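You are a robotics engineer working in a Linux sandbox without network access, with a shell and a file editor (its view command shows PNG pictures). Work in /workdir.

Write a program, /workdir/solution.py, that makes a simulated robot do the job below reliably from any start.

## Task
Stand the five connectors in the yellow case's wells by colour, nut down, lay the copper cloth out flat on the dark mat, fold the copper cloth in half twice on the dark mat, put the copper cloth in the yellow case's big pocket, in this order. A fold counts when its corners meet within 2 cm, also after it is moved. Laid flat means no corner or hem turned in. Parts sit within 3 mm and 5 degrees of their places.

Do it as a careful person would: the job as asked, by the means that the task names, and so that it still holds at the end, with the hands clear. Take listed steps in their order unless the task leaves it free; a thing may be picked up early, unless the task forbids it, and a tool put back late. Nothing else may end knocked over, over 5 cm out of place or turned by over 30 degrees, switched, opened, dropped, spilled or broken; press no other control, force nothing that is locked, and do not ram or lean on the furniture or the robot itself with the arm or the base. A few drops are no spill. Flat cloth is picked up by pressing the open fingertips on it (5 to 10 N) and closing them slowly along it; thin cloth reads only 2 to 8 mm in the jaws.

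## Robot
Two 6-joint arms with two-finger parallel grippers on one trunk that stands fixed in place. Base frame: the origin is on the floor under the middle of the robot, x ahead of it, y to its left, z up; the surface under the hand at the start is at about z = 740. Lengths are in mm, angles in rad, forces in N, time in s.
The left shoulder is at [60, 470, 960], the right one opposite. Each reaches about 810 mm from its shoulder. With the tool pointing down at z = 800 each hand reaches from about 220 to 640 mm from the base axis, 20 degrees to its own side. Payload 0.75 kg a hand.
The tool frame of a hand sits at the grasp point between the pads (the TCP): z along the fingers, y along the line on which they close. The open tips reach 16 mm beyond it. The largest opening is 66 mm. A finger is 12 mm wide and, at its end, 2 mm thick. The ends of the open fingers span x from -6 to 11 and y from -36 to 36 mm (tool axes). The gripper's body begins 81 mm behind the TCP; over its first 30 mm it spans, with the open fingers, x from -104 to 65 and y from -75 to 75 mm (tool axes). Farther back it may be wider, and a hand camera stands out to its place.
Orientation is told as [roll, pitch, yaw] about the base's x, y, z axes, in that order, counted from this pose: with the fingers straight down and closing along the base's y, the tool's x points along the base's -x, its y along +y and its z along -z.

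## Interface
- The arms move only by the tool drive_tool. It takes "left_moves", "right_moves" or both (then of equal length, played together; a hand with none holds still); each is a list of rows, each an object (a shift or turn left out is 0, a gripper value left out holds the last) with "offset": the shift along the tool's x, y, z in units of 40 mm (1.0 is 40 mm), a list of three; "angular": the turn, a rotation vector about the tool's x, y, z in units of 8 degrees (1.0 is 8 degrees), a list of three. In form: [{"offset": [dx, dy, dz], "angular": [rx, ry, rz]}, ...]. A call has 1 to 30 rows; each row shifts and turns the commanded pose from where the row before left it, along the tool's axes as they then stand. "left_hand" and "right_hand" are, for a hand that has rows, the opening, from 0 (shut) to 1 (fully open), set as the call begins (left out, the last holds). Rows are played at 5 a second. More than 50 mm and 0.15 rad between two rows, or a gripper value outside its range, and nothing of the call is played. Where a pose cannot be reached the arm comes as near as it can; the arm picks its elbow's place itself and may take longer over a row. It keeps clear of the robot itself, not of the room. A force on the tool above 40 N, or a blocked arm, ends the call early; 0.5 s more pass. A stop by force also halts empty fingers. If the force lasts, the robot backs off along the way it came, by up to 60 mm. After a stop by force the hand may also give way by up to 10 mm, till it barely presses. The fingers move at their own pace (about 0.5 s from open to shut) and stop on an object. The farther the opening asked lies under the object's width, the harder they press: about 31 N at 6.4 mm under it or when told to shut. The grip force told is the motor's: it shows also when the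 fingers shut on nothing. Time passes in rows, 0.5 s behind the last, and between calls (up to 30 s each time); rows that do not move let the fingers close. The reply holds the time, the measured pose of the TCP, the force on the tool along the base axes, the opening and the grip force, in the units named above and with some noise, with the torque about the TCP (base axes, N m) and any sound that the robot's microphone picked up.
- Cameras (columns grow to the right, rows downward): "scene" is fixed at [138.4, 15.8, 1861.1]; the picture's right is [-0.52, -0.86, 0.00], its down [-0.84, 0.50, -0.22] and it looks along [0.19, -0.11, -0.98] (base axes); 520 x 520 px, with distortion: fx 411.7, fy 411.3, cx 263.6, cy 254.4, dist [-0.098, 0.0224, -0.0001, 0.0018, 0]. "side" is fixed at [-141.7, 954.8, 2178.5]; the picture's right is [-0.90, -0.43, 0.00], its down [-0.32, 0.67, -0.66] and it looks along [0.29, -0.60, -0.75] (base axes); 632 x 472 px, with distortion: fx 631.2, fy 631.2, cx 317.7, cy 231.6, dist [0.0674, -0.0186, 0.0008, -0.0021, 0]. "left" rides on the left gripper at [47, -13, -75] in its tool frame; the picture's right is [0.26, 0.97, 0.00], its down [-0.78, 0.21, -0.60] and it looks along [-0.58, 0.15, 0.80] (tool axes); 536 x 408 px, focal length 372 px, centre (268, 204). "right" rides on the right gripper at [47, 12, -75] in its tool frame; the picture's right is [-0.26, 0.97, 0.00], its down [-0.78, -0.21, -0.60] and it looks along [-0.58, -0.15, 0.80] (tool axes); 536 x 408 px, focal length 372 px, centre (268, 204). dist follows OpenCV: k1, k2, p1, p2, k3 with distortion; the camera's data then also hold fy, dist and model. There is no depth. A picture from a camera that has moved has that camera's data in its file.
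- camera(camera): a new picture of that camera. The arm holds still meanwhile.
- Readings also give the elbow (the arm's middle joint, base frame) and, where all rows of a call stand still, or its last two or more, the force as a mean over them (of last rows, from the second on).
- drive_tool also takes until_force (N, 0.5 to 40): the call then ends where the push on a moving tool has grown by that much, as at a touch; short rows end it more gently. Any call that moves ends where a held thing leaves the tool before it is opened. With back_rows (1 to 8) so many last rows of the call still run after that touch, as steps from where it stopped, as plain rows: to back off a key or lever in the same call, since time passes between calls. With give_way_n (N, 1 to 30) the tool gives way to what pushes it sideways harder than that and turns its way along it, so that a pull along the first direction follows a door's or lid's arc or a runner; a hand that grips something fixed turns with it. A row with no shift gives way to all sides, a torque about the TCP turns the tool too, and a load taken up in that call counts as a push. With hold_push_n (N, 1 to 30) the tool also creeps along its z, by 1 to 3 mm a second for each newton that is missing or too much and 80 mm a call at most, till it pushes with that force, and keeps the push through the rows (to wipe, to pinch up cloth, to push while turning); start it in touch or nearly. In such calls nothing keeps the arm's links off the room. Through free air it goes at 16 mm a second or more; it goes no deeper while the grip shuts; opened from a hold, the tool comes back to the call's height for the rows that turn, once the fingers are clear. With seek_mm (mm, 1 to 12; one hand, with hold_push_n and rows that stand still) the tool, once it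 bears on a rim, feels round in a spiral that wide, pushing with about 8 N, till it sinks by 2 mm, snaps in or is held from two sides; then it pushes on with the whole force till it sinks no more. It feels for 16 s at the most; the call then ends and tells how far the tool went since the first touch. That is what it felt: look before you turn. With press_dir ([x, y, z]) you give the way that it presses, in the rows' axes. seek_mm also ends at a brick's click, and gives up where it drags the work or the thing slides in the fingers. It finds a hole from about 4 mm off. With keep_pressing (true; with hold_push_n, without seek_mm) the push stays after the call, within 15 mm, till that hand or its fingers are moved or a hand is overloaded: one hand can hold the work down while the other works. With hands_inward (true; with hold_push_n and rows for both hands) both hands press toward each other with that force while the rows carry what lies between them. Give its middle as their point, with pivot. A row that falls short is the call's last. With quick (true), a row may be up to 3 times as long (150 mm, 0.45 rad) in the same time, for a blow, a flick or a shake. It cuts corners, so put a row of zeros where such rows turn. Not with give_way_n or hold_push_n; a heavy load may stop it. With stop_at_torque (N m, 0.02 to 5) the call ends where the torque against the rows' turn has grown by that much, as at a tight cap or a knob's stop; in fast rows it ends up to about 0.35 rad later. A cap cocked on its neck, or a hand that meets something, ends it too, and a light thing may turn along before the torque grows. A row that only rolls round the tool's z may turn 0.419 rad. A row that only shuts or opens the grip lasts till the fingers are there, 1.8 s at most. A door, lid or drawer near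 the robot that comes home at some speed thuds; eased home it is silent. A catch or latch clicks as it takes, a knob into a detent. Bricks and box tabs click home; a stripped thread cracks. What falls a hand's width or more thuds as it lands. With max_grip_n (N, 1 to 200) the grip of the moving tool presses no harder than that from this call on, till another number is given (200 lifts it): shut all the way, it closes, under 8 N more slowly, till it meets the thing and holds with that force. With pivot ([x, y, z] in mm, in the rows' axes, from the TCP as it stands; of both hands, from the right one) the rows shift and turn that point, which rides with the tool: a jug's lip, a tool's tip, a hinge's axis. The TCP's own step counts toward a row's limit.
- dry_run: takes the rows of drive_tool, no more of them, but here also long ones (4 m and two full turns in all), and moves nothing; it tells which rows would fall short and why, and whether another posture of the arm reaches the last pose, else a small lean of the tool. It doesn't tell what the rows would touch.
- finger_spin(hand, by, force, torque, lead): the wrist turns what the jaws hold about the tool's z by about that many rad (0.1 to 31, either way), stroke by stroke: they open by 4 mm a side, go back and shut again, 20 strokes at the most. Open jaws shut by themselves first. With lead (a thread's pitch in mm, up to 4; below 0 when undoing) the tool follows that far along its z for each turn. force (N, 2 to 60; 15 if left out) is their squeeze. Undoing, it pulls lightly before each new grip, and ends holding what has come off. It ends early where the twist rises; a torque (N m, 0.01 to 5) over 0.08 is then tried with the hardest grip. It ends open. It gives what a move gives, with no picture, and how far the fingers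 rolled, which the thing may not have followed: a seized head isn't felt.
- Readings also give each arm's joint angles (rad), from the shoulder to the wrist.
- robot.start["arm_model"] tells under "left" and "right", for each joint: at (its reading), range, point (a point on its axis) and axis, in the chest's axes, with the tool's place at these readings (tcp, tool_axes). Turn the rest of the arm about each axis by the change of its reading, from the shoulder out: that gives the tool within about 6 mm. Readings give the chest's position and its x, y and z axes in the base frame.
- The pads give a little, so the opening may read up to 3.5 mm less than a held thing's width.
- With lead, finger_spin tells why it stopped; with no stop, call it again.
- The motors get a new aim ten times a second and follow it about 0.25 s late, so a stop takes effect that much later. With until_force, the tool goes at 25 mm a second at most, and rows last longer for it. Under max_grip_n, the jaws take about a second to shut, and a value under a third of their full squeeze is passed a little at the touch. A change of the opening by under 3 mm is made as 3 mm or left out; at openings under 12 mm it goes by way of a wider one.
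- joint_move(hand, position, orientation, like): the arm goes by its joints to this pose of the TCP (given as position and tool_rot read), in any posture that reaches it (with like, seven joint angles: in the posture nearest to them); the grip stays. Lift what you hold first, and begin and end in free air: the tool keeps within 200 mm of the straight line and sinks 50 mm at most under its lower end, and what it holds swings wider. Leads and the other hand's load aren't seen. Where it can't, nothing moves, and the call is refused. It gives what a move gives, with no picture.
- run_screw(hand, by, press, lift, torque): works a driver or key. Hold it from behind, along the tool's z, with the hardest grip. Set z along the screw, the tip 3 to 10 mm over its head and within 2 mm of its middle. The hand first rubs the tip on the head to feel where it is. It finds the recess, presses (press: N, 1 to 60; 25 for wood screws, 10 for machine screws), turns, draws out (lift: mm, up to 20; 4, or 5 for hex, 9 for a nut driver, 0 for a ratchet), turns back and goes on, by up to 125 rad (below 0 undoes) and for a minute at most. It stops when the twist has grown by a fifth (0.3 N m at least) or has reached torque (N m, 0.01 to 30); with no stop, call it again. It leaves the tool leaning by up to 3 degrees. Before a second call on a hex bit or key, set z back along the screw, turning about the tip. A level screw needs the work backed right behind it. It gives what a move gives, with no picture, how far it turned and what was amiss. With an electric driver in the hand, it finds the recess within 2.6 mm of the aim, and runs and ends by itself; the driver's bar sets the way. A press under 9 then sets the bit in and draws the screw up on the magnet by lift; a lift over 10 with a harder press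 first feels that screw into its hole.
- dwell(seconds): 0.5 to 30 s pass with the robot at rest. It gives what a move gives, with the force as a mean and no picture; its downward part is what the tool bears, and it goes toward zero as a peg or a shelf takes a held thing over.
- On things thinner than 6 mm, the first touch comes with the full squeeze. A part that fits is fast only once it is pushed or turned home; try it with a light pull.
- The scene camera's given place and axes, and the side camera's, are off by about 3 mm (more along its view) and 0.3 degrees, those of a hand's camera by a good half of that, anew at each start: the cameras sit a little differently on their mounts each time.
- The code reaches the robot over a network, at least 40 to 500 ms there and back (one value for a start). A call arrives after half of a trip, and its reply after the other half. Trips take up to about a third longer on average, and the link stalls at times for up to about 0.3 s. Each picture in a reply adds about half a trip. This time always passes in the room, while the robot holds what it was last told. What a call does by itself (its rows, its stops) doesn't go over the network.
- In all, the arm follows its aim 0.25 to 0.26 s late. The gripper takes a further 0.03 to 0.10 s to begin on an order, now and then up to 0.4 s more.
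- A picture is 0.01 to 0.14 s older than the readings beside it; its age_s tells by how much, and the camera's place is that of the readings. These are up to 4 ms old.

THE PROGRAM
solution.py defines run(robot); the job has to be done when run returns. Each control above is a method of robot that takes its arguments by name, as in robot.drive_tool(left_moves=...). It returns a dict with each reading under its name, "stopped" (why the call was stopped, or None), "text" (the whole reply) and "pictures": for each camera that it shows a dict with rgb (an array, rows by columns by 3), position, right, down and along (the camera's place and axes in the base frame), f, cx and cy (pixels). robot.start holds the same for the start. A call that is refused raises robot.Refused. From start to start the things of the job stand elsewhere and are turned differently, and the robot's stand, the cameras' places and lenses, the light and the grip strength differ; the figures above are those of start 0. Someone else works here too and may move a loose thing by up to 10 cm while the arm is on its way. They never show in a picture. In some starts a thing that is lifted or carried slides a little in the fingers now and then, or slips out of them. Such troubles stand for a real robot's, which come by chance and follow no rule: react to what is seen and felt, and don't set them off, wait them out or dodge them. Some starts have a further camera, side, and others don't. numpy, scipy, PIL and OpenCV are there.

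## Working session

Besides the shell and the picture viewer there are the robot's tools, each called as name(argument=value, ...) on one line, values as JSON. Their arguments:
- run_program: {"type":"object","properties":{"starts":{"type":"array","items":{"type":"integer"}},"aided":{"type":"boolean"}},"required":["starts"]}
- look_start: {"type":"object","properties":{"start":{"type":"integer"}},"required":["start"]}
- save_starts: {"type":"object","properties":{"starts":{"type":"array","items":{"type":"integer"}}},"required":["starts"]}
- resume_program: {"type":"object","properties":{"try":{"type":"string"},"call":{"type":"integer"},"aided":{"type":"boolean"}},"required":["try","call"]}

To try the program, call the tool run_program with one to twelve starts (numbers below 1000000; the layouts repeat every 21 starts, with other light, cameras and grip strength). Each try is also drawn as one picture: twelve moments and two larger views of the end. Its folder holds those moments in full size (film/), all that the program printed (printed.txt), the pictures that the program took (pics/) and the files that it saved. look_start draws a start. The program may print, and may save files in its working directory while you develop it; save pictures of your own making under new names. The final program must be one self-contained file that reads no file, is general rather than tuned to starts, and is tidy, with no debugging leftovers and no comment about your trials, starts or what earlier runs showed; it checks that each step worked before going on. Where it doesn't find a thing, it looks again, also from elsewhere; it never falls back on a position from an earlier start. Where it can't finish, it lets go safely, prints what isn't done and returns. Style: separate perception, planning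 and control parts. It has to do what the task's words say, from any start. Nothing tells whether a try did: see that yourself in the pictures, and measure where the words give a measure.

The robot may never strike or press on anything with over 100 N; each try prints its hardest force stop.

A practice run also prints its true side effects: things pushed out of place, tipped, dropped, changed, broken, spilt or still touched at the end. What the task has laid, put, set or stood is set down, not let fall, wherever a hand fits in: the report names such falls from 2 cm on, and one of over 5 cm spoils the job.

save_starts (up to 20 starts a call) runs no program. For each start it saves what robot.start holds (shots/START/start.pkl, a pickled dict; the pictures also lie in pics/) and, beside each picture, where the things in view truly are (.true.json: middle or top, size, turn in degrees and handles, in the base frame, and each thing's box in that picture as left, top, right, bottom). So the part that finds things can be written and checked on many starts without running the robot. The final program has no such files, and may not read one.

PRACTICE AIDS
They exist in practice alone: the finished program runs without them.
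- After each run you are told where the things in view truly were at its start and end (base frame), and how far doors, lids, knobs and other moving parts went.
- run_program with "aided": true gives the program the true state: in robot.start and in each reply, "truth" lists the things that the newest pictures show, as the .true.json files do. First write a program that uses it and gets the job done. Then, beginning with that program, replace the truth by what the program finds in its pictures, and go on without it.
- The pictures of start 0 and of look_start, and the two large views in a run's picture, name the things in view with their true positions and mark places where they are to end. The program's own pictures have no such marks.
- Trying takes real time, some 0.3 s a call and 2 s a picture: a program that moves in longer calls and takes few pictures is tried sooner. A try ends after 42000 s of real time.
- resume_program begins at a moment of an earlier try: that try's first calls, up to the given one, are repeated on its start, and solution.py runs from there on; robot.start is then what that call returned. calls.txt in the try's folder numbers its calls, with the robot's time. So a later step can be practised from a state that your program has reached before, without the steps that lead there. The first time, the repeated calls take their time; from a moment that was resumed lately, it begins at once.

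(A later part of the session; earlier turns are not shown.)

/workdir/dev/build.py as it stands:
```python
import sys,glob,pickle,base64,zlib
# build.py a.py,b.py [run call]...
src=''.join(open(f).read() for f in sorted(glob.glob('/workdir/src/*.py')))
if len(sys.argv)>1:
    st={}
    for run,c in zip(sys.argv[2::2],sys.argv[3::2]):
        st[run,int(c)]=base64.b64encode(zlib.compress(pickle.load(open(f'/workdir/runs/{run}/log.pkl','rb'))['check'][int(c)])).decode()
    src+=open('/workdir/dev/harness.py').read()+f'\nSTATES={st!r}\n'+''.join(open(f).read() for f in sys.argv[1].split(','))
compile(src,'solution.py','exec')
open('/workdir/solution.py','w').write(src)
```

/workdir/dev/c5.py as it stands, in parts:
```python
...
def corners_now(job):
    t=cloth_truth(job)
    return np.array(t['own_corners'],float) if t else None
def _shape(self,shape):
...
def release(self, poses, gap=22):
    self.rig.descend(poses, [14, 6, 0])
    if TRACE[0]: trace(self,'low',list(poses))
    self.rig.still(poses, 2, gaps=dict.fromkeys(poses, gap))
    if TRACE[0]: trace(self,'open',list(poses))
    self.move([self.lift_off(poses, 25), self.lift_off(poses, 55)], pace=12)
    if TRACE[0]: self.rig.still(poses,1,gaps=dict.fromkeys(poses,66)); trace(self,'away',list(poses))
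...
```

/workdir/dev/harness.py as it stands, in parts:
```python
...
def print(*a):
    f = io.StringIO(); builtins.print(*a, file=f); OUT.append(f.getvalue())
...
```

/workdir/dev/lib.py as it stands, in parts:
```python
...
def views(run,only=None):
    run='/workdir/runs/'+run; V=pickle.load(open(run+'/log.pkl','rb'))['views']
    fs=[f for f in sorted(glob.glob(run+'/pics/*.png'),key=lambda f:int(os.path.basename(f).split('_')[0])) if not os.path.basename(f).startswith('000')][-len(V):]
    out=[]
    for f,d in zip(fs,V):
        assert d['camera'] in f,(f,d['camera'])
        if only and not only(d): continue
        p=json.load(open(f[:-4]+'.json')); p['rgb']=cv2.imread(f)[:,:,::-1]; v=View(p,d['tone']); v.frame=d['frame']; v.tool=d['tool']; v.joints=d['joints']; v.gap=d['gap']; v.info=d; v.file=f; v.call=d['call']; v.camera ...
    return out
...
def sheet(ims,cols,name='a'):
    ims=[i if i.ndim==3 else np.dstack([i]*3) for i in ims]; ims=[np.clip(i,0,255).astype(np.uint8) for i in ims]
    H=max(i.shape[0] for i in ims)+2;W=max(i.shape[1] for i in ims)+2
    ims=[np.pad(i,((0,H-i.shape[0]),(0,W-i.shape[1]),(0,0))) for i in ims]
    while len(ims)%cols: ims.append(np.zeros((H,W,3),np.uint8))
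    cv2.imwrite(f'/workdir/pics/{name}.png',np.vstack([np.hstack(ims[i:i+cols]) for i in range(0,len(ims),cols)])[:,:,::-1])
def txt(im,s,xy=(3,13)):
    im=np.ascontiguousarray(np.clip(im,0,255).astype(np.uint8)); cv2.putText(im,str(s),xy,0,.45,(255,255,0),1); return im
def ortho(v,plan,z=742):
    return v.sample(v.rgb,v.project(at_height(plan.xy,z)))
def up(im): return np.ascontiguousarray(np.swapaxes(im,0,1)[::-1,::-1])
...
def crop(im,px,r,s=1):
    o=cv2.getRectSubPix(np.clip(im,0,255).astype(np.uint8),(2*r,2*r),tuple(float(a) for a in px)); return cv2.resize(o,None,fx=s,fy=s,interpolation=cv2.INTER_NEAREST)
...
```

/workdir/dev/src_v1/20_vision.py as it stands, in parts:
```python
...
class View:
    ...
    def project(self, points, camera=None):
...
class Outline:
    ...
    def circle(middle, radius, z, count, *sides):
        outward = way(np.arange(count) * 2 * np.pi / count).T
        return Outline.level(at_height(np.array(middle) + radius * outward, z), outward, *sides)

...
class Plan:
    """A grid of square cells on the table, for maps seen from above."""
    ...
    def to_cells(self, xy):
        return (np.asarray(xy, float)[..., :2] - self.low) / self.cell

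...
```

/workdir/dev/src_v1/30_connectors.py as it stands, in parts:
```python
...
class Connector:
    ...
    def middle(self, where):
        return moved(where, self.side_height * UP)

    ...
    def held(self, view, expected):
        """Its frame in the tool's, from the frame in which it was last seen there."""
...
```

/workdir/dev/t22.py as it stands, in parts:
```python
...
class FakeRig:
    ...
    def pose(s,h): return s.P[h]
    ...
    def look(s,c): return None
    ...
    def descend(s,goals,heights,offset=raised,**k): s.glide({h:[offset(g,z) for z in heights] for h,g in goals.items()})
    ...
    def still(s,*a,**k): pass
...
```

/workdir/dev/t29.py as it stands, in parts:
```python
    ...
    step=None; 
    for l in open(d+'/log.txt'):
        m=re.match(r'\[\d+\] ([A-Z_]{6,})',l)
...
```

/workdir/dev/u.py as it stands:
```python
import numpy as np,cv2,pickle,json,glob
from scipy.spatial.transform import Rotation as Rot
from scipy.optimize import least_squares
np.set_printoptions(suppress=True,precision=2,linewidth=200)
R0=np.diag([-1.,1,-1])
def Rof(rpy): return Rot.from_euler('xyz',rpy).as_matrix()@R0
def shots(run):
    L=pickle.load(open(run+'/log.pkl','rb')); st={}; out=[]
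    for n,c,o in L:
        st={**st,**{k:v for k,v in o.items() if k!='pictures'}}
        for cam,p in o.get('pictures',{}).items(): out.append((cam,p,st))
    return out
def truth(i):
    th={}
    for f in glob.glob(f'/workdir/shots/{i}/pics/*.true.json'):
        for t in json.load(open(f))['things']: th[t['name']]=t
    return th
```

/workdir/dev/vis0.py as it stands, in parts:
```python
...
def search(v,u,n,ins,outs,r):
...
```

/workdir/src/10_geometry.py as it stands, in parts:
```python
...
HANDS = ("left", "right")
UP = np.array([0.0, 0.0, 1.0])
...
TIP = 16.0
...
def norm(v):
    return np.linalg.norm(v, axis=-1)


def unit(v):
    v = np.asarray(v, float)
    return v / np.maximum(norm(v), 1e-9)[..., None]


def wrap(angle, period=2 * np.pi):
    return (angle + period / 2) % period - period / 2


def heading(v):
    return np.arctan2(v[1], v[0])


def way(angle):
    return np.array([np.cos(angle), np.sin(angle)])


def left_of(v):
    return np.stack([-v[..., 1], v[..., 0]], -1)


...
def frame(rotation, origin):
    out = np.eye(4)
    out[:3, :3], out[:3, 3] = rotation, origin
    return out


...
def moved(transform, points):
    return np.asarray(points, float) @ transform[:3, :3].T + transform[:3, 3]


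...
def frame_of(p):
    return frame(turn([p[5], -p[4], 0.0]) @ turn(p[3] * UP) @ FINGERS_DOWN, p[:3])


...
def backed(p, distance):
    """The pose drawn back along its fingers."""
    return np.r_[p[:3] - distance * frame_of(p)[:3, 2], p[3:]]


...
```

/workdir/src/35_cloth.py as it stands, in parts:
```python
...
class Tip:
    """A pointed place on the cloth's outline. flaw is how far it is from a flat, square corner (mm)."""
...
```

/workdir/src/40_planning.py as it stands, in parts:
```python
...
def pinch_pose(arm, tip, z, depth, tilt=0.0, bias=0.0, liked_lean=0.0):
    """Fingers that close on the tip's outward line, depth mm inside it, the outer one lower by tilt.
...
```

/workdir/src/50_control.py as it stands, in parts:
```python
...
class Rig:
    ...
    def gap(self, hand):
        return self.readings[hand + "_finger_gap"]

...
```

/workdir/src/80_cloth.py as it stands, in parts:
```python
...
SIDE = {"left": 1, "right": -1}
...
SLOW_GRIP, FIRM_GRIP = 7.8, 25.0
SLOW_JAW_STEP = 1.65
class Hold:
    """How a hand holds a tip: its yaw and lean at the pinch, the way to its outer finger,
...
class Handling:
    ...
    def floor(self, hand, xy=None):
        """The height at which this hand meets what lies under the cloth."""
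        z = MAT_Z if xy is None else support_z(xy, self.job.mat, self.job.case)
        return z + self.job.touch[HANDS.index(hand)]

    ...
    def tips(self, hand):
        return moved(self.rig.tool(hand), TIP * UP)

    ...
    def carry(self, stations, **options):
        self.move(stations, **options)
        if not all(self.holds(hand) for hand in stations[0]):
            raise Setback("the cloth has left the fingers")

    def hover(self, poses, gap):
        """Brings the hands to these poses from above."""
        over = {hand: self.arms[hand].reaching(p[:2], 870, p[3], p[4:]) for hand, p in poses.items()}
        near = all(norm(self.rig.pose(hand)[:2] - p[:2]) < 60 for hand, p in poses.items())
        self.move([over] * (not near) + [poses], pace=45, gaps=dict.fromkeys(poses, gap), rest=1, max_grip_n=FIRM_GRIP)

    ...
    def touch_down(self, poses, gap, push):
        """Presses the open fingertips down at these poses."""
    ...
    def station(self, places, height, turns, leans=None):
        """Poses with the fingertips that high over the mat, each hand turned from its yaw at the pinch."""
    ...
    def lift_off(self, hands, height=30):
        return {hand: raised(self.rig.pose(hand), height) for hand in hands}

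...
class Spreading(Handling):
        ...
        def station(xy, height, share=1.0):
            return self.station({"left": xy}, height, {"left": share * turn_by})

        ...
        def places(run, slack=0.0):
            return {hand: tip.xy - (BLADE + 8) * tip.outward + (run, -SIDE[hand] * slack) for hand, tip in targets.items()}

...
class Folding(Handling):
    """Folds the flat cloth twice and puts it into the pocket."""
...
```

run_program(starts=[0,1,2,3,4,5,6,7,8,9,10,11], aided=true)

```text
start 0: the program ran to its end; ended at 472 s after 234 calls; force stops 0; side effects: shield cloth is still touched; picture: runs/046_start0/film.png
truly, at the start (base frame, mm): red attenuator middle [313.0, -580.0, 768.0], turned -94.0 degrees; orange attenuator middle [222.0, -409.0, 768.0], turned -172.0 degrees; blue attenuator middle [226.0, -301.0, 768.0], turned -99.0 degrees; white finned load middle [253.0, -523.0, 769.0], turned -159.0 degrees; green stub aerial middle [259.0, -344.0, 780.0], turned -52.0 degrees; copper cloth middle [429.0, 304.0, 762.0], its own corners [[524.0, 330.0, 741.0], [429.0, 302.0, 741.0], [327.0, 242.0, 741.0], [506.0, 333.0, 760.0]], 19% lying open; dark mat top [430.0, -30.0, 742.0], turned -90.0 degrees; yellow case's big pocket top [465.0, -375.0, 744.0], turned -90.0 degrees; yellow case middle [435.0, -375.0, 757.0], turned -90.0 degrees; leaflet middle [777.0, 18.0, 873.0], turned -97.0 degrees
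truly, at the end (base frame, mm): red attenuator middle [313.0, -580.0, 768.0], turned -94.0 degrees; orange attenuator middle [222.0, -409.0, 768.0], turned -172.0 degrees; blue attenuator middle [226.0, -301.0, 768.0], turned -99.0 degrees; white finned load middle [253.0, -523.0, 769.0], turned -159.0 degrees; green stub aerial middle [259.0, -344.0, 780.0], turned -52.0 degrees; copper cloth middle [429.0, -21.0, 746.0], its own corners [[266.0, 111.0, 759.0], [517.0, 72.0, 753.0], [579.0, -151.0, 746.0], [284.0, -179.0, 757.0]], 89% lying open; dark mat top [430.0, -30.0, 742.0], turned -90.0 degrees; leaflet middle [777.0, 18.0, 873.0], turned -97.0 degrees; yellow case middle [435.0, -375.0, 757.0], turned -90.0 degrees
19 D 30 D 41 D 28 S 49 L 90 p0h5 F1 !
EXCEPTION

start 1: the program ran to its end; ended at 337 s after 181 calls; force stops 0; side effects: none; picture: runs/046_start1/film.png
truly, at the start (base frame, mm): red attenuator middle [255.0, -479.0, 768.0], turned -88.0 degrees; orange attenuator middle [253.0, -360.0, 768.0], turned -36.0 degrees; blue attenuator middle [227.0, -282.0, 768.0], turned -95.0 degrees; white finned load middle [350.0, -569.0, 769.0], turned 108.0 degrees; green stub aerial middle [292.0, -560.0, 780.0], turned -145.0 degrees; copper cloth middle [443.0, 336.0, 757.0], its own corners [[533.0, 379.0, 741.0], [437.0, 352.0, 741.0], [334.0, 273.0, 741.0], [510.0, 322.0, 741.0]], 21% lying open; dark mat top [430.0, -30.0, 742.0], turned -90.0 degrees; yellow case's big pocket top [465.0, -375.0, 744.0], turned -90.0 degrees; yellow case middle [435.0, -375.0, 757.0], turned -90.0 degrees
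truly, at the end (base frame, mm): red attenuator middle [255.0, -479.0, 768.0], turned -88.0 degrees; orange attenuator middle [253.0, -360.0, 768.0], turned -36.0 degrees; blue attenuator middle [227.0, -282.0, 768.0], turned -95.0 degrees; white finned load middle [350.0, -569.0, 769.0], turned 108.0 degrees; green stub aerial middle [292.0, -560.0, 780.0], turned -145.0 degrees; copper cloth middle [342.0, -35.0, 745.0], its own corners [[277.0, 123.0, 744.0], [255.0, 109.0, 753.0], [264.0, -189.0, 750.0], [283.0, -195.0, 743.0]], 52% lying open; dark mat top [430.0, -30.0, 742.0], turned -90.0 degrees; yellow case's big pocket top [465.0, -375.0, 744.0], turned -90.0 degrees
21 D 36 S 55 L 88 L 98 p1h5 F1 52 (26/28) F2 !
EXCEPTION

start 2: the program ran to its end; ended at 356 s after 210 calls; force stops 0; side effects: none; picture: runs/046_start2/film.png
truly, at the start (base frame, mm): red attenuator middle [251.0, -373.0, 768.0], turned -73.0 degrees; orange attenuator middle [253.0, -451.0, 768.0], turned -97.0 degrees; blue attenuator middle [244.0, -270.0, 768.0], turned -95.0 degrees; white finned load middle [333.0, -562.0, 769.0], turned 32.0 degrees; green stub aerial middle [237.0, -318.0, 780.0], turned 74.0 degrees; copper cloth middle [402.0, 297.0, 759.0], its own corners [[458.0, 384.0, 741.0], [398.0, 311.0, 741.0], [334.0, 197.0, 741.0], [466.0, 361.0, 741.0]], 23% lying open; dark mat top [430.0, -30.0, 742.0], turned -90.0 degrees; yellow case's big pocket top [465.0, -375.0, 744.0], turned -90.0 degrees; yellow case middle [435.0, -375.0, 757.0], turned -90.0 degrees; leaflet middle [789.0, 22.0, 873.0], turned -94.0 degrees
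truly, at the end (base frame, mm): red attenuator middle [251.0, -373.0, 768.0], turned -73.0 degrees; orange attenuator middle [253.0, -451.0, 768.0], turned -97.0 degrees; blue attenuator middle [244.0, -270.0, 768.0], turned -95.0 degrees; white finned load middle [333.0, -562.0, 769.0], turned 32.0 degrees; green stub aerial middle [237.0, -318.0, 780.0], turned 74.0 degrees; copper cloth middle [473.0, -407.0, 758.0], its own corners [[387.0, -454.0, 745.0], [420.0, -445.0, 745.0], [505.0, -362.0, 745.0], [446.0, -406.0, 745.0]], 24% lying open; dark mat top [430.0, -30.0, 742.0], turned -90.0 degrees; yellow case's big pocket top [465.0, -375.0, 744.0], turned -90.0 degrees
23 D 47 S 56 L 96 p0h5 F1 48 (23/26) F2 23 (28/36) W 24 (150/150)

start 3: the program ran to its end; ended at 364 s after 218 calls; force stops 0; side effects: shield cloth is still touched; picture: runs/046_start3/film.png
truly, at the start (base frame, mm): red attenuator middle [417.0, -635.0, 768.0], turned -1.0 degrees; orange attenuator middle [291.0, -512.0, 768.0], turned -87.0 degrees; blue attenuator middle [296.0, -447.0, 768.0], turned 178.0 degrees; white finned load middle [381.0, -587.0, 769.0], turned -72.0 degrees; green stub aerial middle [304.0, -318.0, 780.0], turned 170.0 degrees; copper cloth middle [471.0, 295.0, 761.0], its own corners [[546.0, 360.0, 749.0], [461.0, 302.0, 741.0], [380.0, 218.0, 741.0], [530.0, 288.0, 752.0]], 17% lying open; dark mat top [480.0, -80.0, 742.0], turned -90.0 degrees; yellow case's big pocket top [515.0, -425.0, 744.0], turned -90.0 degrees; yellow case middle [485.0, -425.0, 757.0], turned -90.0 degrees
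truly, at the end (base frame, mm): red attenuator middle [417.0, -635.0, 768.0], turned -1.0 degrees; orange attenuator middle [291.0, -512.0, 768.0], turned -87.0 degrees; blue attenuator middle [296.0, -447.0, 768.0], turned 178.0 degrees; white finned load middle [381.0, -587.0, 769.0], turned -72.0 degrees; green stub aerial middle [304.0, -318.0, 780.0], turned 170.0 degrees; copper cloth middle [437.0, -53.0, 745.0], its own corners [[277.0, 95.0, 752.0], [286.0, -198.0, 743.0], [585.0, -216.0, 743.0], [551.0, 91.0, 747.0]], 93% lying open; dark mat top [480.0, -80.0, 742.0], turned -90.0 degrees; yellow case's big pocket top [515.0, -425.0, 744.0], turned -90.0 degrees; leaflet middle [821.0, -62.0, 873.0], turned -95.0 degrees; yellow case middle [485.0, -425.0, 757.0], turned -90.0 degrees
17 D 33 D 31 D 37 S 51 L 94 p1h5 F1 !
EXCEPTION

start 4: the program ran to its end; ended at 339 s after 193 calls; force stops 0; side effects: none; picture: runs/046_start4/film.png
truly, at the start (base frame, mm): red attenuator middle [281.0, -480.0, 768.0], turned -136.0 degrees; orange attenuator middle [445.0, -532.0, 768.0], turned -56.0 degrees; blue attenuator middle [289.0, -280.0, 768.0], turned -80.0 degrees; white finned load middle [378.0, -529.0, 769.0], turned -111.0 degrees; green stub aerial middle [286.0, -369.0, 780.0], turned -108.0 degrees; copper cloth middle [451.0, 274.0, 759.0], its own corners [[503.0, 358.0, 750.0], [448.0, 287.0, 741.0], [364.0, 184.0, 741.0], [534.0, 336.0, 741.0]], 24% lying open; dark mat top [480.0, -30.0, 742.0], turned -90.0 degrees; yellow case's big pocket top [515.0, -375.0, 744.0], turned -90.0 degrees; yellow case middle [485.0, -375.0, 757.0], turned -90.0 degrees
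truly, at the end (base frame, mm): red attenuator middle [281.0, -480.0, 768.0], turned -136.0 degrees; orange attenuator middle [445.0, -532.0, 768.0], turned -56.0 degrees; blue attenuator middle [289.0, -280.0, 768.0], turned -80.0 degrees; white finned load middle [378.0, -529.0, 769.0], turned -111.0 degrees; green stub aerial middle [286.0, -369.0, 780.0], turned -108.0 degrees; copper cloth middle [343.0, -15.0, 746.0], its own corners [[287.0, 133.0, 743.0], [284.0, -171.0, 743.0], [278.0, -177.0, 758.0], [278.0, 129.0, 773.0]], 47% lying open; dark mat top [480.0, -30.0, 742.0], turned -90.0 degrees; yellow case's big pocket top [515.0, -375.0, 744.0], turned -90.0 degrees
24 D 36 S 49 L 91 B 94 B 93 p1h11 F1 47 (10/32) F2 !
EXCEPTION

start 5: the program ran to its end; ended at 418 s after 245 calls; force stops 0; side effects: none; picture: runs/046_start5/film.png
truly, at the start (base frame, mm): red attenuator middle [241.0, -361.0, 768.0], turned -16.0 degrees; orange attenuator middle [259.0, -409.0, 768.0], turned -100.0 degrees; blue attenuator middle [241.0, -274.0, 768.0], turned -85.0 degrees; white finned load middle [241.0, -494.0, 769.0], turned 85.0 degrees; green stub aerial middle [238.0, -315.0, 780.0], turned -85.0 degrees; copper cloth middle [439.0, 307.0, 761.0], its own corners [[519.0, 359.0, 741.0], [435.0, 323.0, 741.0], [351.0, 230.0, 741.0], [489.0, 298.0, 741.0]], 19% lying open; dark mat top [430.0, -30.0, 742.0], turned -90.0 degrees; yellow case's big pocket top [465.0, -375.0, 744.0], turned -90.0 degrees; yellow case middle [435.0, -375.0, 757.0], turned -90.0 degrees; leaflet middle [751.0, -135.0, 873.0], turned -89.0 degrees
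truly, at the end (base frame, mm): red attenuator middle [241.0, -361.0, 768.0], turned -16.0 degrees; orange attenuator middle [259.0, -409.0, 768.0], turned -100.0 degrees; blue attenuator middle [241.0, -274.0, 768.0], turned -85.0 degrees; white finned load middle [241.0, -494.0, 769.0], turned 85.0 degrees; green stub aerial middle [238.0, -315.0, 780.0], turned -85.0 degrees; copper cloth middle [471.0, -403.0, 767.0], its own corners [[424.0, -438.0, 747.0], [506.0, -367.0, 745.0], [404.0, -430.0, 745.0], [438.0, -425.0, 768.0]], 20% lying open; dark mat top [430.0, -30.0, 742.0], turned -90.0 degrees; yellow case's big pocket top [465.0, -375.0, 744.0], turned -90.0 degrees
19 D 38 S 54 L 95 L 96 B 100 p0h11 F1 50 (11/13) F2 24 (40/47) W 20 (120/120)

start 6: the program ran to its end; ended at 442 s after 254 calls; force stops 0; side effects: none; picture: runs/046_start6/film.png
truly, at the start (base frame, mm): red attenuator middle [363.0, -630.0, 768.0], turned 31.0 degrees; orange attenuator middle [332.0, -526.0, 768.0], turned -166.0 degrees; blue attenuator middle [253.0, -270.0, 768.0], turned -111.0 degrees; white finned load middle [235.0, -417.0, 769.0], turned 37.0 degrees; green stub aerial middle [257.0, -331.0, 780.0], turned -91.0 degrees; copper cloth middle [365.0, 285.0, 761.0], its own corners [[471.0, 327.0, 760.0], [373.0, 290.0, 741.0], [246.0, 245.0, 741.0], [435.0, 310.0, 766.0]], 21% lying open; dark mat top [430.0, -30.0, 742.0], turned -90.0 degrees; yellow case's big pocket top [465.0, -375.0, 744.0], turned -90.0 degrees; yellow case middle [435.0, -375.0, 757.0], turned -90.0 degrees
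truly, at the end (base frame, mm): red attenuator middle [363.0, -630.0, 768.0], turned 31.0 degrees; orange attenuator middle [332.0, -526.0, 768.0], turned -166.0 degrees; blue attenuator middle [253.0, -270.0, 768.0], turned -111.0 degrees; white finned load middle [235.0, -417.0, 769.0], turned 37.0 degrees; green stub aerial middle [257.0, -331.0, 780.0], turned -91.0 degrees; copper cloth middle [478.0, -404.0, 762.0], its own corners [[415.0, -447.0, 763.0], [417.0, -423.0, 755.0], [459.0, -350.0, 745.0], [415.0, -452.0, 764.0]], 21% lying open; dark mat top [430.0, -30.0, 742.0], turned -90.0 degrees; yellow case's big pocket top [465.0, -375.0, 744.0], turned -90.0 degrees
21 D 36 S 56 L 92 L 92 L 97 p0h11 F1 50 (22/22) F2 25 (23/39) W 21 (111/113)

start 7: the program ran to its end; ended at 275 s after 134 calls; force stops 0; side effects: none; picture: runs/046_start7/film.png
truly, at the start (base frame, mm): red attenuator middle [284.0, -481.0, 768.0], turned 99.0 degrees; orange attenuator middle [291.0, -554.0, 768.0], turned 72.0 degrees; blue attenuator middle [291.0, -317.0, 768.0], turned 33.0 degrees; white finned load middle [342.0, -613.0, 769.0], turned 69.0 degrees; green stub aerial middle [286.0, -374.0, 780.0], turned -111.0 degrees; copper cloth middle [446.0, 298.0, 762.0], its own corners [[521.0, 363.0, 744.0], [442.0, 302.0, 741.0], [377.0, 201.0, 741.0], [519.0, 336.0, 742.0]], 19% lying open; dark mat top [480.0, -80.0, 742.0], turned -90.0 degrees; yellow case's big pocket top [515.0, -425.0, 744.0], turned -90.0 degrees; yellow case middle [485.0, -425.0, 757.0], turned -90.0 degrees
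truly, at the end (base frame, mm): red attenuator middle [284.0, -481.0, 768.0], turned 99.0 degrees; orange attenuator middle [291.0, -554.0, 768.0], turned 72.0 degrees; blue attenuator middle [291.0, -317.0, 768.0], turned 33.0 degrees; white finned load middle [342.0, -613.0, 769.0], turned 69.0 degrees; green stub aerial middle [286.0, -374.0, 780.0], turned -111.0 degrees; copper cloth middle [409.0, 127.0, 748.0], its own corners [[394.0, -100.0, 763.0], [372.0, 140.0, 751.0], [411.0, 351.0, 747.0], [440.0, 136.0, 749.0]], 54% lying open; dark mat top [480.0, -80.0, 742.0], turned -90.0 degrees; yellow case's big pocket top [515.0, -425.0, 744.0], turned -90.0 degrees
19 D 43 D 33 D 33 D ! 34 D 54
EXCEPTION

start 8: the program ran to its end; ended at 417 s after 216 calls; force stops 0; side effects: shield cloth is still touched; picture: runs/046_start8/film.png
truly, at the start (base frame, mm): red attenuator middle [316.0, -553.0, 768.0], turned 145.0 degrees; orange attenuator middle [228.0, -382.0, 768.0], turned -102.0 degrees; blue attenuator middle [251.0, -270.0, 768.0], turned -72.0 degrees; white finned load middle [248.0, -507.0, 769.0], turned -63.0 degrees; green stub aerial middle [252.0, -315.0, 780.0], turned -121.0 degrees; copper cloth middle [384.0, 288.0, 761.0], its own corners [[430.0, 375.0, 753.0], [382.0, 299.0, 741.0], [318.0, 186.0, 741.0], [440.0, 306.0, 748.0]], 20% lying open; dark mat top [430.0, -30.0, 742.0], turned -90.0 degrees; yellow case's big pocket top [465.0, -375.0, 744.0], turned -90.0 degrees; yellow case middle [435.0, -375.0, 757.0], turned -90.0 degrees
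truly, at the end (base frame, mm): red attenuator middle [316.0, -553.0, 768.0], turned 145.0 degrees; orange attenuator middle [228.0, -382.0, 768.0], turned -102.0 degrees; blue attenuator middle [251.0, -270.0, 768.0], turned -72.0 degrees; white finned load middle [248.0, -507.0, 769.0], turned -63.0 degrees; green stub aerial middle [252.0, -315.0, 780.0], turned -121.0 degrees; copper cloth middle [436.0, -29.0, 745.0], its own corners [[274.0, 132.0, 743.0], [285.0, -194.0, 743.0], [525.0, -160.0, 748.0], [581.0, 118.0, 750.0]], 93% lying open; dark mat top [430.0, -30.0, 742.0], turned -90.0 degrees; yellow case's big pocket top [465.0, -375.0, 744.0], turned -90.0 degrees; leaflet middle [770.0, -148.0, 873.0], turned -103.0 degrees; yellow case middle [435.0, -375.0, 757.0], turned -90.0 degrees; carton of tripod heads middle [850.0, 464.0, 787.0], turned -89.0 degrees
20 D 31 D 49 L 66 L 99 B 98 p1h5 F1 !
EXCEPTION

start 9: the program ran to its end; ended at 391 s after 225 calls; force stops 0; side effects: none; picture: runs/046_start9/film.png
truly, at the start (base frame, mm): red attenuator middle [290.0, -597.0, 768.0], turned -3.0 degrees; orange attenuator middle [230.0, -367.0, 768.0], turned 110.0 degrees; blue attenuator middle [242.0, -275.0, 768.0], turned -104.0 degrees; white finned load middle [339.0, -549.0, 769.0], turned -81.0 degrees; green stub aerial middle [232.0, -323.0, 780.0], turned -105.0 degrees; copper cloth middle [467.0, 310.0, 759.0], its own corners [[514.0, 401.0, 744.0], [465.0, 325.0, 741.0], [407.0, 205.0, 741.0], [538.0, 373.0, 741.0]], 23% lying open; dark mat top [430.0, -30.0, 742.0], turned -90.0 degrees; yellow case's big pocket top [465.0, -375.0, 744.0], turned -90.0 degrees; yellow case middle [435.0, -375.0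, 757.0], turned -90.0 degrees
truly, at the end (base frame, mm): red attenuator middle [290.0, -597.0, 768.0], turned -3.0 degrees; orange attenuator middle [230.0, -367.0, 768.0], turned 110.0 degrees; blue attenuator middle [242.0, -275.0, 768.0], turned -104.0 degrees; white finned load middle [339.0, -549.0, 769.0], turned -81.0 degrees; green stub aerial middle [232.0, -323.0, 780.0], turned -105.0 degrees; copper cloth middle [473.0, -404.0, 765.0], its own corners [[409.0, -422.0, 745.0], [446.0, -423.0, 753.0], [424.0, -319.0, 745.0], [446.0, -464.0, 745.0]], 20% lying open; dark mat top [430.0, -30.0, 742.0], turned -90.0 degrees; yellow case's big pocket top [465.0, -375.0, 744.0], turned -90.0 degrees
23 D 41 S 56 L 96 p1h5 F1 44 (22/42) F2 22 (120/120) W 20 (147/147)

start 10: the program ran to its end; ended at 372 s after 222 calls; force stops 0; side effects: none; picture: runs/046_start10/film.png
truly, at the start (base frame, mm): red attenuator middle [260.0, -393.0, 768.0], turned -94.0 degrees; orange attenuator middle [312.0, -530.0, 768.0], turned 177.0 degrees; blue attenuator middle [239.0, -267.0, 768.0], turned -89.0 degrees; white finned load middle [295.0, -594.0, 769.0], turned 68.0 degrees; green stub aerial middle [258.0, -348.0, 780.0], turned -85.0 degrees; copper cloth middle [457.0, 287.0, 759.0], its own corners [[514.0, 366.0, 754.0], [463.0, 298.0, 741.0], [391.0, 175.0, 743.0], [511.0, 325.0, 747.0]], 21% lying open; dark mat top [430.0, -30.0, 742.0], turned -90.0 degrees; yellow case's big pocket top [465.0, -375.0, 744.0], turned -90.0 degrees; yellow case middle [435.0, -375.0, 757.0], turned -90.0 degrees
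truly, at the end (base frame, mm): red attenuator middle [260.0, -393.0, 768.0], turned -94.0 degrees; orange attenuator middle [312.0, -530.0, 768.0], turned 177.0 degrees; blue attenuator middle [239.0, -267.0, 768.0], turned -89.0 degrees; white finned load middle [295.0, -594.0, 769.0], turned 68.0 degrees; green stub aerial middle [258.0, -348.0, 780.0], turned -85.0 degrees; copper cloth middle [463.0, -359.0, 755.0], its own corners [[390.0, -441.0, 751.0], [406.0, -430.0, 745.0], [387.0, -435.0, 745.0], [418.0, -429.0, 752.0]], 23% lying open; dark mat top [430.0, -30.0, 742.0], turned -90.0 degrees; yellow case's big pocket top [465.0, -375.0, 744.0], turned -90.0 degrees
21 D 39 S 51 L 96 B 98 p0h5 F1 49 (19/23) F2 26 (27/28) W 23 (32/32)

start 11: the program ran to its end; ended at 465 s after 215 calls; force stops 0; side effects: none; picture: runs/046_start11/film.png
truly, at the start (base frame, mm): red attenuator middle [337.0, -535.0, 768.0], turned -47.0 degrees; orange attenuator middle [242.0, -434.0, 768.0], turned 10.0 degrees; blue attenuator middle [241.0, -276.0, 768.0], turned -82.0 degrees; white finned load middle [252.0, -501.0, 769.0], turned -94.0 degrees; green stub aerial middle [251.0, -336.0, 780.0], turned -102.0 degrees; copper cloth middle [482.0, 247.0, 759.0], its own corners [[527.0, 341.0, 746.0], [482.0, 265.0, 741.0], [417.0, 141.0, 743.0], [543.0, 295.0, 741.0]], 22% lying open; dark mat top [430.0, -30.0, 742.0], turned -90.0 degrees; yellow case's big pocket top [465.0, -375.0, 744.0], turned -90.0 degrees; yellow case middle [435.0, -375.0, 757.0], turned -90.0 degrees
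truly, at the end (base frame, mm): red attenuator middle [337.0, -535.0, 768.0], turned -47.0 degrees; orange attenuator middle [242.0, -434.0, 768.0], turned 10.0 degrees; blue attenuator middle [241.0, -276.0, 768.0], turned -82.0 degrees; white finned load middle [252.0, -501.0, 769.0], turned -94.0 degrees; green stub aerial middle [251.0, -336.0, 780.0], turned -102.0 degrees; copper cloth middle [320.0, -19.0, 747.0], its own corners [[298.0, 124.0, 754.0], [274.0, 144.0, 743.0], [276.0, -178.0, 743.0], [306.0, -153.0, 746.0]], 42% lying open; dark mat top [430.0, -30.0, 742.0], turned -90.0 degrees; yellow case's big pocket top [465.0, -375.0, 744.0], turned -90.0 degrees
22 D 40 S 51 L 81 L 99 L 96 p0h11 F1 42 (39/39) F2 !
EXCEPTION
```

```bash
cd /workdir/dev; cat > t31.py <<'E'
from lib import *
# t31.py run_prefix : per fold and hand, where tips are at each trace, in hold axes (outward, lateral, z)
def I(a): return str(np.rint(a).astype(int).tolist()).replace(' ','')
stage=sys.argv[2]
for run in sorted(glob.glob('/workdir/runs/%s_*'%sys.argv[1]),key=lambda r:int(r.split('start')[1])):
    V=pickle.load(open(run+'/log.pkl','rb'))['views']; log=open(run+'/log.txt').read()
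    var=[l for l in log.split('\n') if l.startswith('p') and 'h' in l][:1]
    T=[v for v in V if v.get('stage')==stage]
    for h in HANDS:
        out=[]; ks=None
        for v in T:
            if v['camera']!=h: continue
            t=[t for w in T if abs(w['call']-v['call'])<=1 and w['tag']==v['tag'] for t in w['truth'] or [] if 'cloth' in t['name']]
            if not t: continue
            c=np.array(t[0]['own_corners'],float); p=v['poses'][h]; tips=moved(frame_of(p),TIP*UP)
            if v['tag'] in('down','shut'):
                if v['tag']=='down':
                    o=left_of(way(p[3])); o=o*np.sign(o@(tips[:2]-c[:,:2].mean(0))); org=tips[:2]-o*v['gaps'][h]/2
                    ks=[k for k in np.argsort(norm(c-tips)) if norm(c[k]-tips)<60]; 
                    out.append('| g%d z%d'%(v['gaps'][h],tips[2]-742))
                    sgn=1 if h=='left' else -1
                ax=np.array([o,sgn*left_of(o)])
                if v['tag']=='shut': out.append('shut%s g%.1f'%(I(ax@(tips[:2]-org)),v['gaps'][h])); org=tips[:2]
                out+=[I(np.r_[ax@(c[k,:2]-org),c[k,2]-(742 if v['tag']=='down' else tips[2])]) for k in ks]
            elif v['tag'] in('low','away') and ks:
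                if v['tag']=='low':
                    o=v['targets'][h][1]; org=tips[:2]; ax=np.array([o,-sgn*left_of(o)]); others=[k for k in range(4) if k not in ks and norm(c[k]-tips)<70]
                    out.append('low z%d'%(tips[2]-742))
                else: out.append('away')
                out+=[I(np.r_[ax@(c[k,:2]-org),c[k,2]-742]) for k in ks]
                if v['tag']=='away': out+=['tgt'+I(ax@(v['targets'][h][0]-org))]+['lo'+I(np.r_[ax@(c[k,:2]-org),c[k,2]-742]) for k in others]
        if out: print(run.split('start')[1],*var,h[0],*out)
E
python3 t31.py 046 F1; python3 t31.py 046 F2; grep -H "SETBACK\|stopped:" ../runs/046_*/log.txt | sed 's/..\/runs\/046_//; s/\/log.txt//' | cut -c1-130
```

```text
0 p0h5 l | g33 z3 [-26,10,1] shut[20,1] g0.0 [-48,9,-3] | g43 z4 shut[25,2] g0.0
0 p0h5 r | g33 z1 [23,10,1] shut[5,0] g1.9 [-3,13,2]
1 p1h5 l | g27 z5 [16,16,3] shut[2,1] g1.2 [1,16,-6] low z8 [-2,18,4] away [23,-17,11] tgt[21,10] lo[17,9,2]
1 p1h5 r | g28 z2 [19,11,1] shut[4,-2] g0.0 [5,10,-3] | g34 z2 [25,9,4] shut[5,-1] g1.6 [3,3,13] low z6 [1,4,21] away [29,-9,8] tgt[24,7] lo[20,9,1]
2 p0h5 l | g33 z3 [22,4,1] shut[3,-1] g1.7 [-3,5,-3] low z9 [1,3,4] away [10,-1,15] tgt[26,11] lo[29,13,4]
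2 p0h5 r | g33 z1 [28,8,1] shut[4,0] g1.7 [0,2,11] low z5 [0,-1,18] away [29,-3,15] tgt[23,4] lo[18,3,1]
3 p1h5 l | g27 z6 [4,20,0] shut[4,-1] g0.0 [-1,21,-8] | g33 z6 [7,24,1] shut[1,0] g1.8 [-2,24,-2]
3 p1h5 r | g28 z2 [11,18,0] shut[5,-2] g0.0 [7,18,-3] | g33 z2 [15,15,1] shut[6,0] g0.0 [0,14,-3] | g43 z2 [17,17,1] shut[4,0] g0.0 [-2,15,-3] | g56 z1 [26,29,2] shut[3,-1] g0.0 [10,29,-1]
4 p1h11 l | g28 z4 [23,4,4] shut[3,0] g1.3 [1,4,5] low z15 [-2,5,20] away [5,10,31] tgt[16,4] lo[1,19,1]
4 p1h11 r | g28 z2 [20,6,1] shut[4,-1] g0.0 [3,6,-3] | g34 z2 [24,8,5] shut[4,-1] g1.7 [3,9,8] low z15 [2,11,19] away [24,7,16] tgt[23,11] lo[15,7,1]
5 p0h11 l | g34 z4 [31,5,1] shut[2,0] g1.6 [4,0,12] low z12 [-4,6,25] away [21,7,6] tgt[22,10] lo[17,17,1]
5 p0h11 r | g33 z1 [26,10,8] shut[4,-1] g1.9 [2,12,14] low z10 [-4,18,27] away [17,6,11] tgt[22,7] lo[17,14,1]
6 p0h11 l | g35 z4 [17,13,11] shut[4,-1] g2.1 [2,14,7] low z16 [0,11,25] away [25,-1,21] tgt[28,9] lo[30,11,14]
6 p0h11 r | g33 z2 [24,7,1] shut[3,0] g1.9 [0,3,9] low z13 [-1,1,23] away [28,-2,13] tgt[22,9] lo[8,6,11]
8 p1h5 l | g28 z8 [20,15,1] shut[2,0] g1.6 [0,16,-1]
8 p1h5 r | g28 z2 [0,23,0] shut[4,-1] g0.0 [-4,24,-1] | g34 z1 [-2,21,0] shut[5,0] g0.0 [-7,21,-2] | g43 z0 [-11,29,1] shut[26,4] g0.0 [-37,25,1] | g55 z0 shut[17,-1] g0.0
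9 p1h5 l | g28 z5 [15,15,1] shut[2,0] g1.4 [0,18,-6] low z8 [-1,15,4] away [-6,20,9] tgt[16,12] lo[15,12,1]
9 p1h5 r | g27 z0 [17,0,1] shut[6,-1] g0.0 [10,-1,0] | g34 z0 [25,7,1] shut[5,0] g1.9 [-1,6,7] low z7 [2,5,12] away [14,-4,42] tgt[25,4] lo[19,3,1]
10 p0h5 l | g34 z5 [8,15,22] shut[3,-1] g1.7 [-3,15,17] low z7 [-2,13,26] away [17,9,7] tgt[24,9] lo[21,9,1]
10 p0h5 r | g34 z0 [28,10,5] shut[3,-1] g1.7 [0,3,13] low z6 [2,0,20] away [32,-8,14] tgt[24,2] lo[18,5,1]
11 p0h11 l | g34 z6 [25,21,2] shut[6,0] g6.5 [-1,7,1] low z16 [3,4,18] away [-6,15,12] tgt[27,10] lo[25,11,1]
11 p0h11 r | g33 z1 [8,12,1] shut[3,0] g2.4 [4,12,-1] low z11 [-15,1,3] away [-16,6,4] tgt[28,9] lo[23,2,1]
2 p0h5 l | g45 z3 shut[-2,1] g2.3
2 p0h5 r | g43 z1 [33,-2,4] [15,-17,15] shut[5,0] g2.3 [1,-7,3] [2,-5,20] low z10 [1,-7,15] [4,-1,30] away [6,1,24] [20,5,19] tgt[33,-9] lo[22,-13,1] lo[31,-11,1]
5 p0h11 l | g43 z4 shut[-2,1] g2.6
5 p0h11 r | g43 z4 [24,-4,1] [29,-14,6] shut[8,0] g2.6 [-1,-4,2] [-1,-14,-2] low z16 [-2,-4,20] [1,-16,34] away [-11,-21,28] [29,-13,24] tgt[32,-7] lo[23,-13,5] lo[24,-3,1]
6 p0h11 l | g44 z3 shut[6,-5] g1.7
6 p0h11 r | g43 z3 [18,0,15] [21,-13,13] shut[-2,6] g2.3 [2,-2,5] [3,-16,15] low z16 [0,0,22] [-2,-12,38] away [15,1,28] [15,-17,38] tgt[29,-13] lo[13,-9,1] lo[28,-18,1]
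9 p1h5 l | g44 z4 shut[5,1] g2.7
9 p1h5 r | g43 z8 [27,-9,1] [10,6,4] shut[5,-1] g2.7 [21,-9,-8] [1,-4,7] low z11 [-79,-61,13] [5,1,20] away [-77,-59,11] [24,5,19] tgt[34,-9] lo[30,-8,1] lo[25,-6,19]
10 p0h5 l | g44 z4 shut[6,-1] g2.3
10 p0h5 r | g44 z3 [30,-12,7] [34,-11,1] shut[10,0] g2.1 [3,-19,5] [1,-12,6] low z8 [0,-16,20] [2,-7,19] away [18,-20,18] [13,-2,13] tgt[29,-12] lo[14,-1,1] lo[32,-21,4]
start0:   SETBACK a corner is not where it was
start1:   SETBACK a corner is out of reach
start11:   SETBACK a corner is out of reach
start3:   SETBACK the fingers get no hold on the cloth
start4:   SETBACK a corner is out of reach
start7:  [110] stopped: stopped in row 8 (left hand): the held thing left the tool; the commanded pose is now the measured one
start7:   SETBACK stopped in row 8 (left hand): the held thing left the tool; the commanded pose is now the measured one
start8:   SETBACK the fingers get no hold on the cloth
```

```bash
cd /workdir/dev; cat > t32.py <<'E'
from lib import *
# t32.py prefix stage n : first n hand views of a stage per start, as ortho crops round the true corners
import re
ims=[]; n=int(sys.argv[3]); R=45
for run in sorted(glob.glob('/workdir/runs/%s_*'%sys.argv[1]),key=lambda r:int(r.split('start')[1])):
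    m=re.search(r'\[(\d+)\] '+sys.argv[2],open(run+'/log.txt').read())
    if not m: continue
    c0=int(m.group(1)); vs=views(os.path.basename(run),lambda d:c0<=d['call']<=c0+14)
    sc=vs[0]; c=np.array([t for t in sc.info['truth'] if 'cloth' in t['name']][0]['own_corners'],float)
    mid=c[:,:2].mean(0); pl=Plan(mid-200,mid+200,400/200); im=np.clip(ortho(sc,pl)*1.5,0,255).astype(np.uint8)
    for k in c: cv2.circle(im,tuple(np.rint(pl.to_cells(k)).astype(int)),2,(0,255,0),1)
    ims.append(txt(up(im),run.split('start')[1]))
    for v in vs[1:n+1]:
        tp=moved(v.tool,(TIP+40)*UP); k=c[norm(c-tp).argmin()]
        im=crop(v.rgb*1.5,v.project(k),100); cv2.circle(im,(100,100),2,(0,255,0),1); ims.append(txt(im,'%s z%d'%(v.camera[0],k[2]-742)))
sheet(ims,2*(n+1))
E
python3 t32.py 046 FOLD_ONCE 4
```

```text
(no output)
```

View /workdir/pics/a.png

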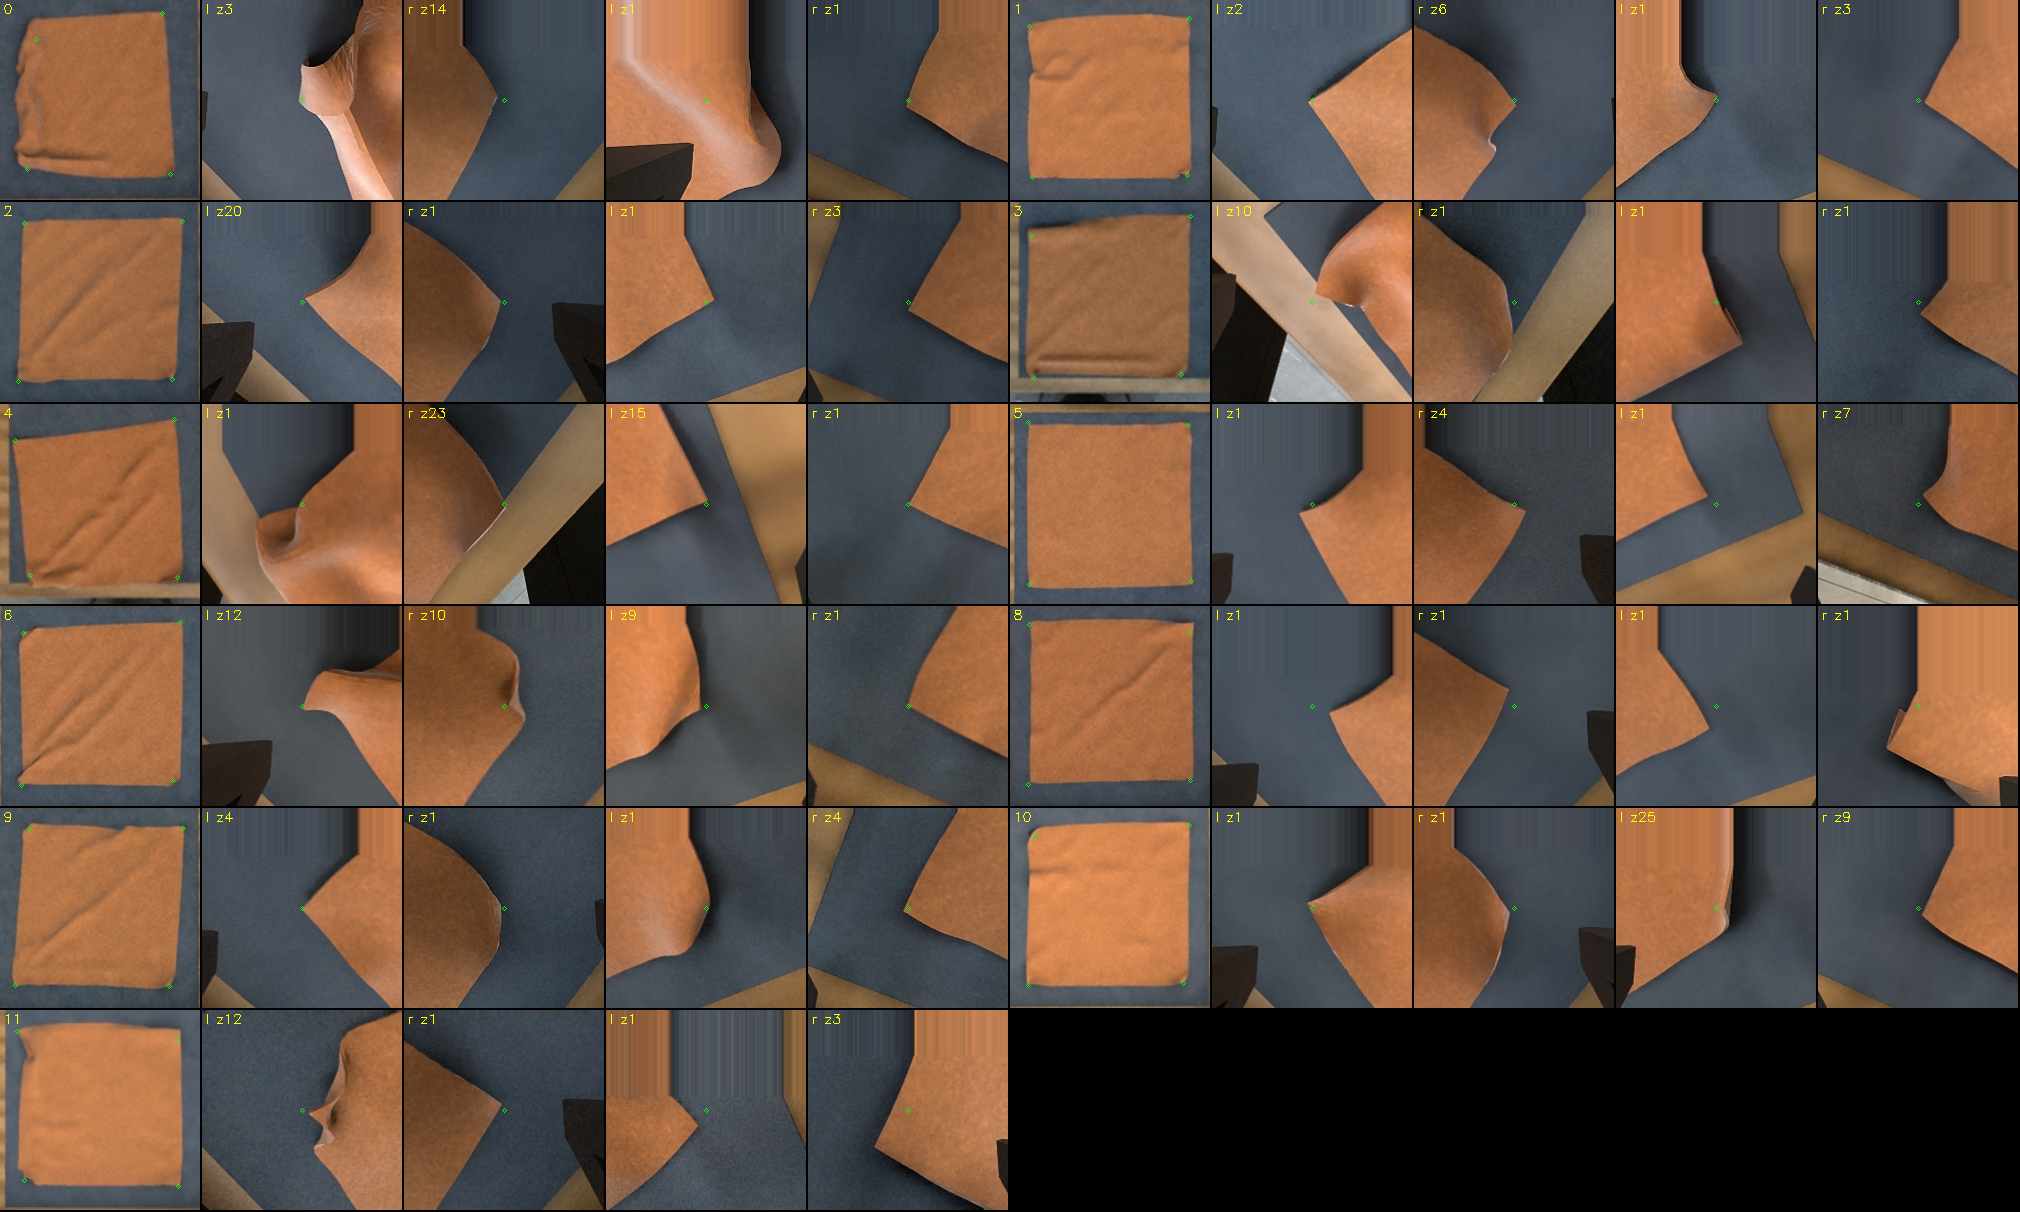

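```bash
cd /workdir/dev; cat > x5.py <<'E'

def say(F,tag,cams=('scene',)):
    c=None
    for cam in cams:
        F.rig.look(cam); c2=corners_now(F.job); c=c if c2 is None else c2
    print('  [%d] %s'%(NCALL[0],tag),*['%s%s g%.1f'%(h[0],I(F.tips(h)-(0,0,742)),F.rig.gap(h)) for h in HANDS if F.tips(h)[2]<1000],c is not None and I(c-(0,0,742)))
    return c
def tuck(F,places,closing,gap,push,leans={},z=1.0):
    rig=F.rig
    poses={h:pinch_pose(F.arms[h],Tip(xy,closing[h]),F.floor(h)+z,0,0.0,0.0,leans.get(h,0.0)) for h,xy in places.items()}
    F.hover({h:backed(p,50) for h,p in poses.items()},gap); rig.descend(poses,[34,20],backed)
    F.touch_down(poses,gap,push)
    for h in poses: F.held[h]=Hold(rig.pose(h),gap,Tip(places[h],closing[h]))
    shut=dict.fromkeys(poses,0)
    rig.still(poses,int(gap/2/SLOW_JAW_STEP)+4,gaps=shut,hold_push_n=push,max_grip_n=SLOW_GRIP); g=[rig.gap(h) for h in poses]
    rig.still(poses,2,gaps=shut,hold_push_n=push,max_grip_n=FIRM_GRIP); print('   gaps',g,[rig.gap(h) for h in poses])
E
cat > e32.py <<'E'
def experiment(job):
    F=Folding(job); shape=F.shape(); nr,fr,fl,nl=shape.frame(); rig=job.rig
    mid={'left':(nl+fl)/2,'right':(nr+fr)/2}; across=unit(mid['left']-mid['right'])
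    P={h:mid[h]-SIDE[h]*22*across for h in HANDS}
    tuck(F,P,dict.fromkeys(HANDS,-left_of(across)),44,6); say(F,'shut',HANDS)
    half=norm(F.tips('left')[:2]-F.tips('right')[:2])/2+2; sw=wrap(np.pi/2-heading(across)); y=-20
    st=lambda x,z:F.station({h:np.array([x,y+SIDE[h]*half]) for h in HANDS},z,dict.fromkeys(HANDS,sw))
    x=shape.middle[0]
    F.carry([F.lift_off(HANDS),st(x,120),st(x,190),st(585,190)],pace=20,rest=3); say(F,'up',('scene','side'))
    F.carry([st(575,140),st(470,120)],pace=16); say(F,'brush',('side',))
    F.carry([st(400,95),st(330,35),st(300,20)],pace=16); say(F,'laid',('side',))
    F.release(st(292,8),26)
    shape=F.shape(); nr,fr,fl,nl=shape.frame()
    tuck(F,{'right':shape.frame().mean(0)},{'right':unit(nl-nr)},50,7,z=3); say(F,'shut',('right',))
    xy=F.tips('right')[:2]; st=lambda y,z:F.station({'right':np.array([xy[0],y])},z,{'right':0.})
    F.carry([F.lift_off(['right']),st(xy[1],120),st(xy[1],190),st(130,190)],pace=20,rest=3); say(F,'up',('scene','side'))
    F.carry([st(120,140),st(15,120)],pace=16); say(F,'brush',('side',))
    F.carry([st(-55,95),st(-125,35),st(-155,20)],pace=16); say(F,'laid',('side',))
    F.release(st(-163,10),26); F.shape()
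E
python3 build.py c5.py,x5.py,e32.py 037_start11 92
```

```text
(no output)
```

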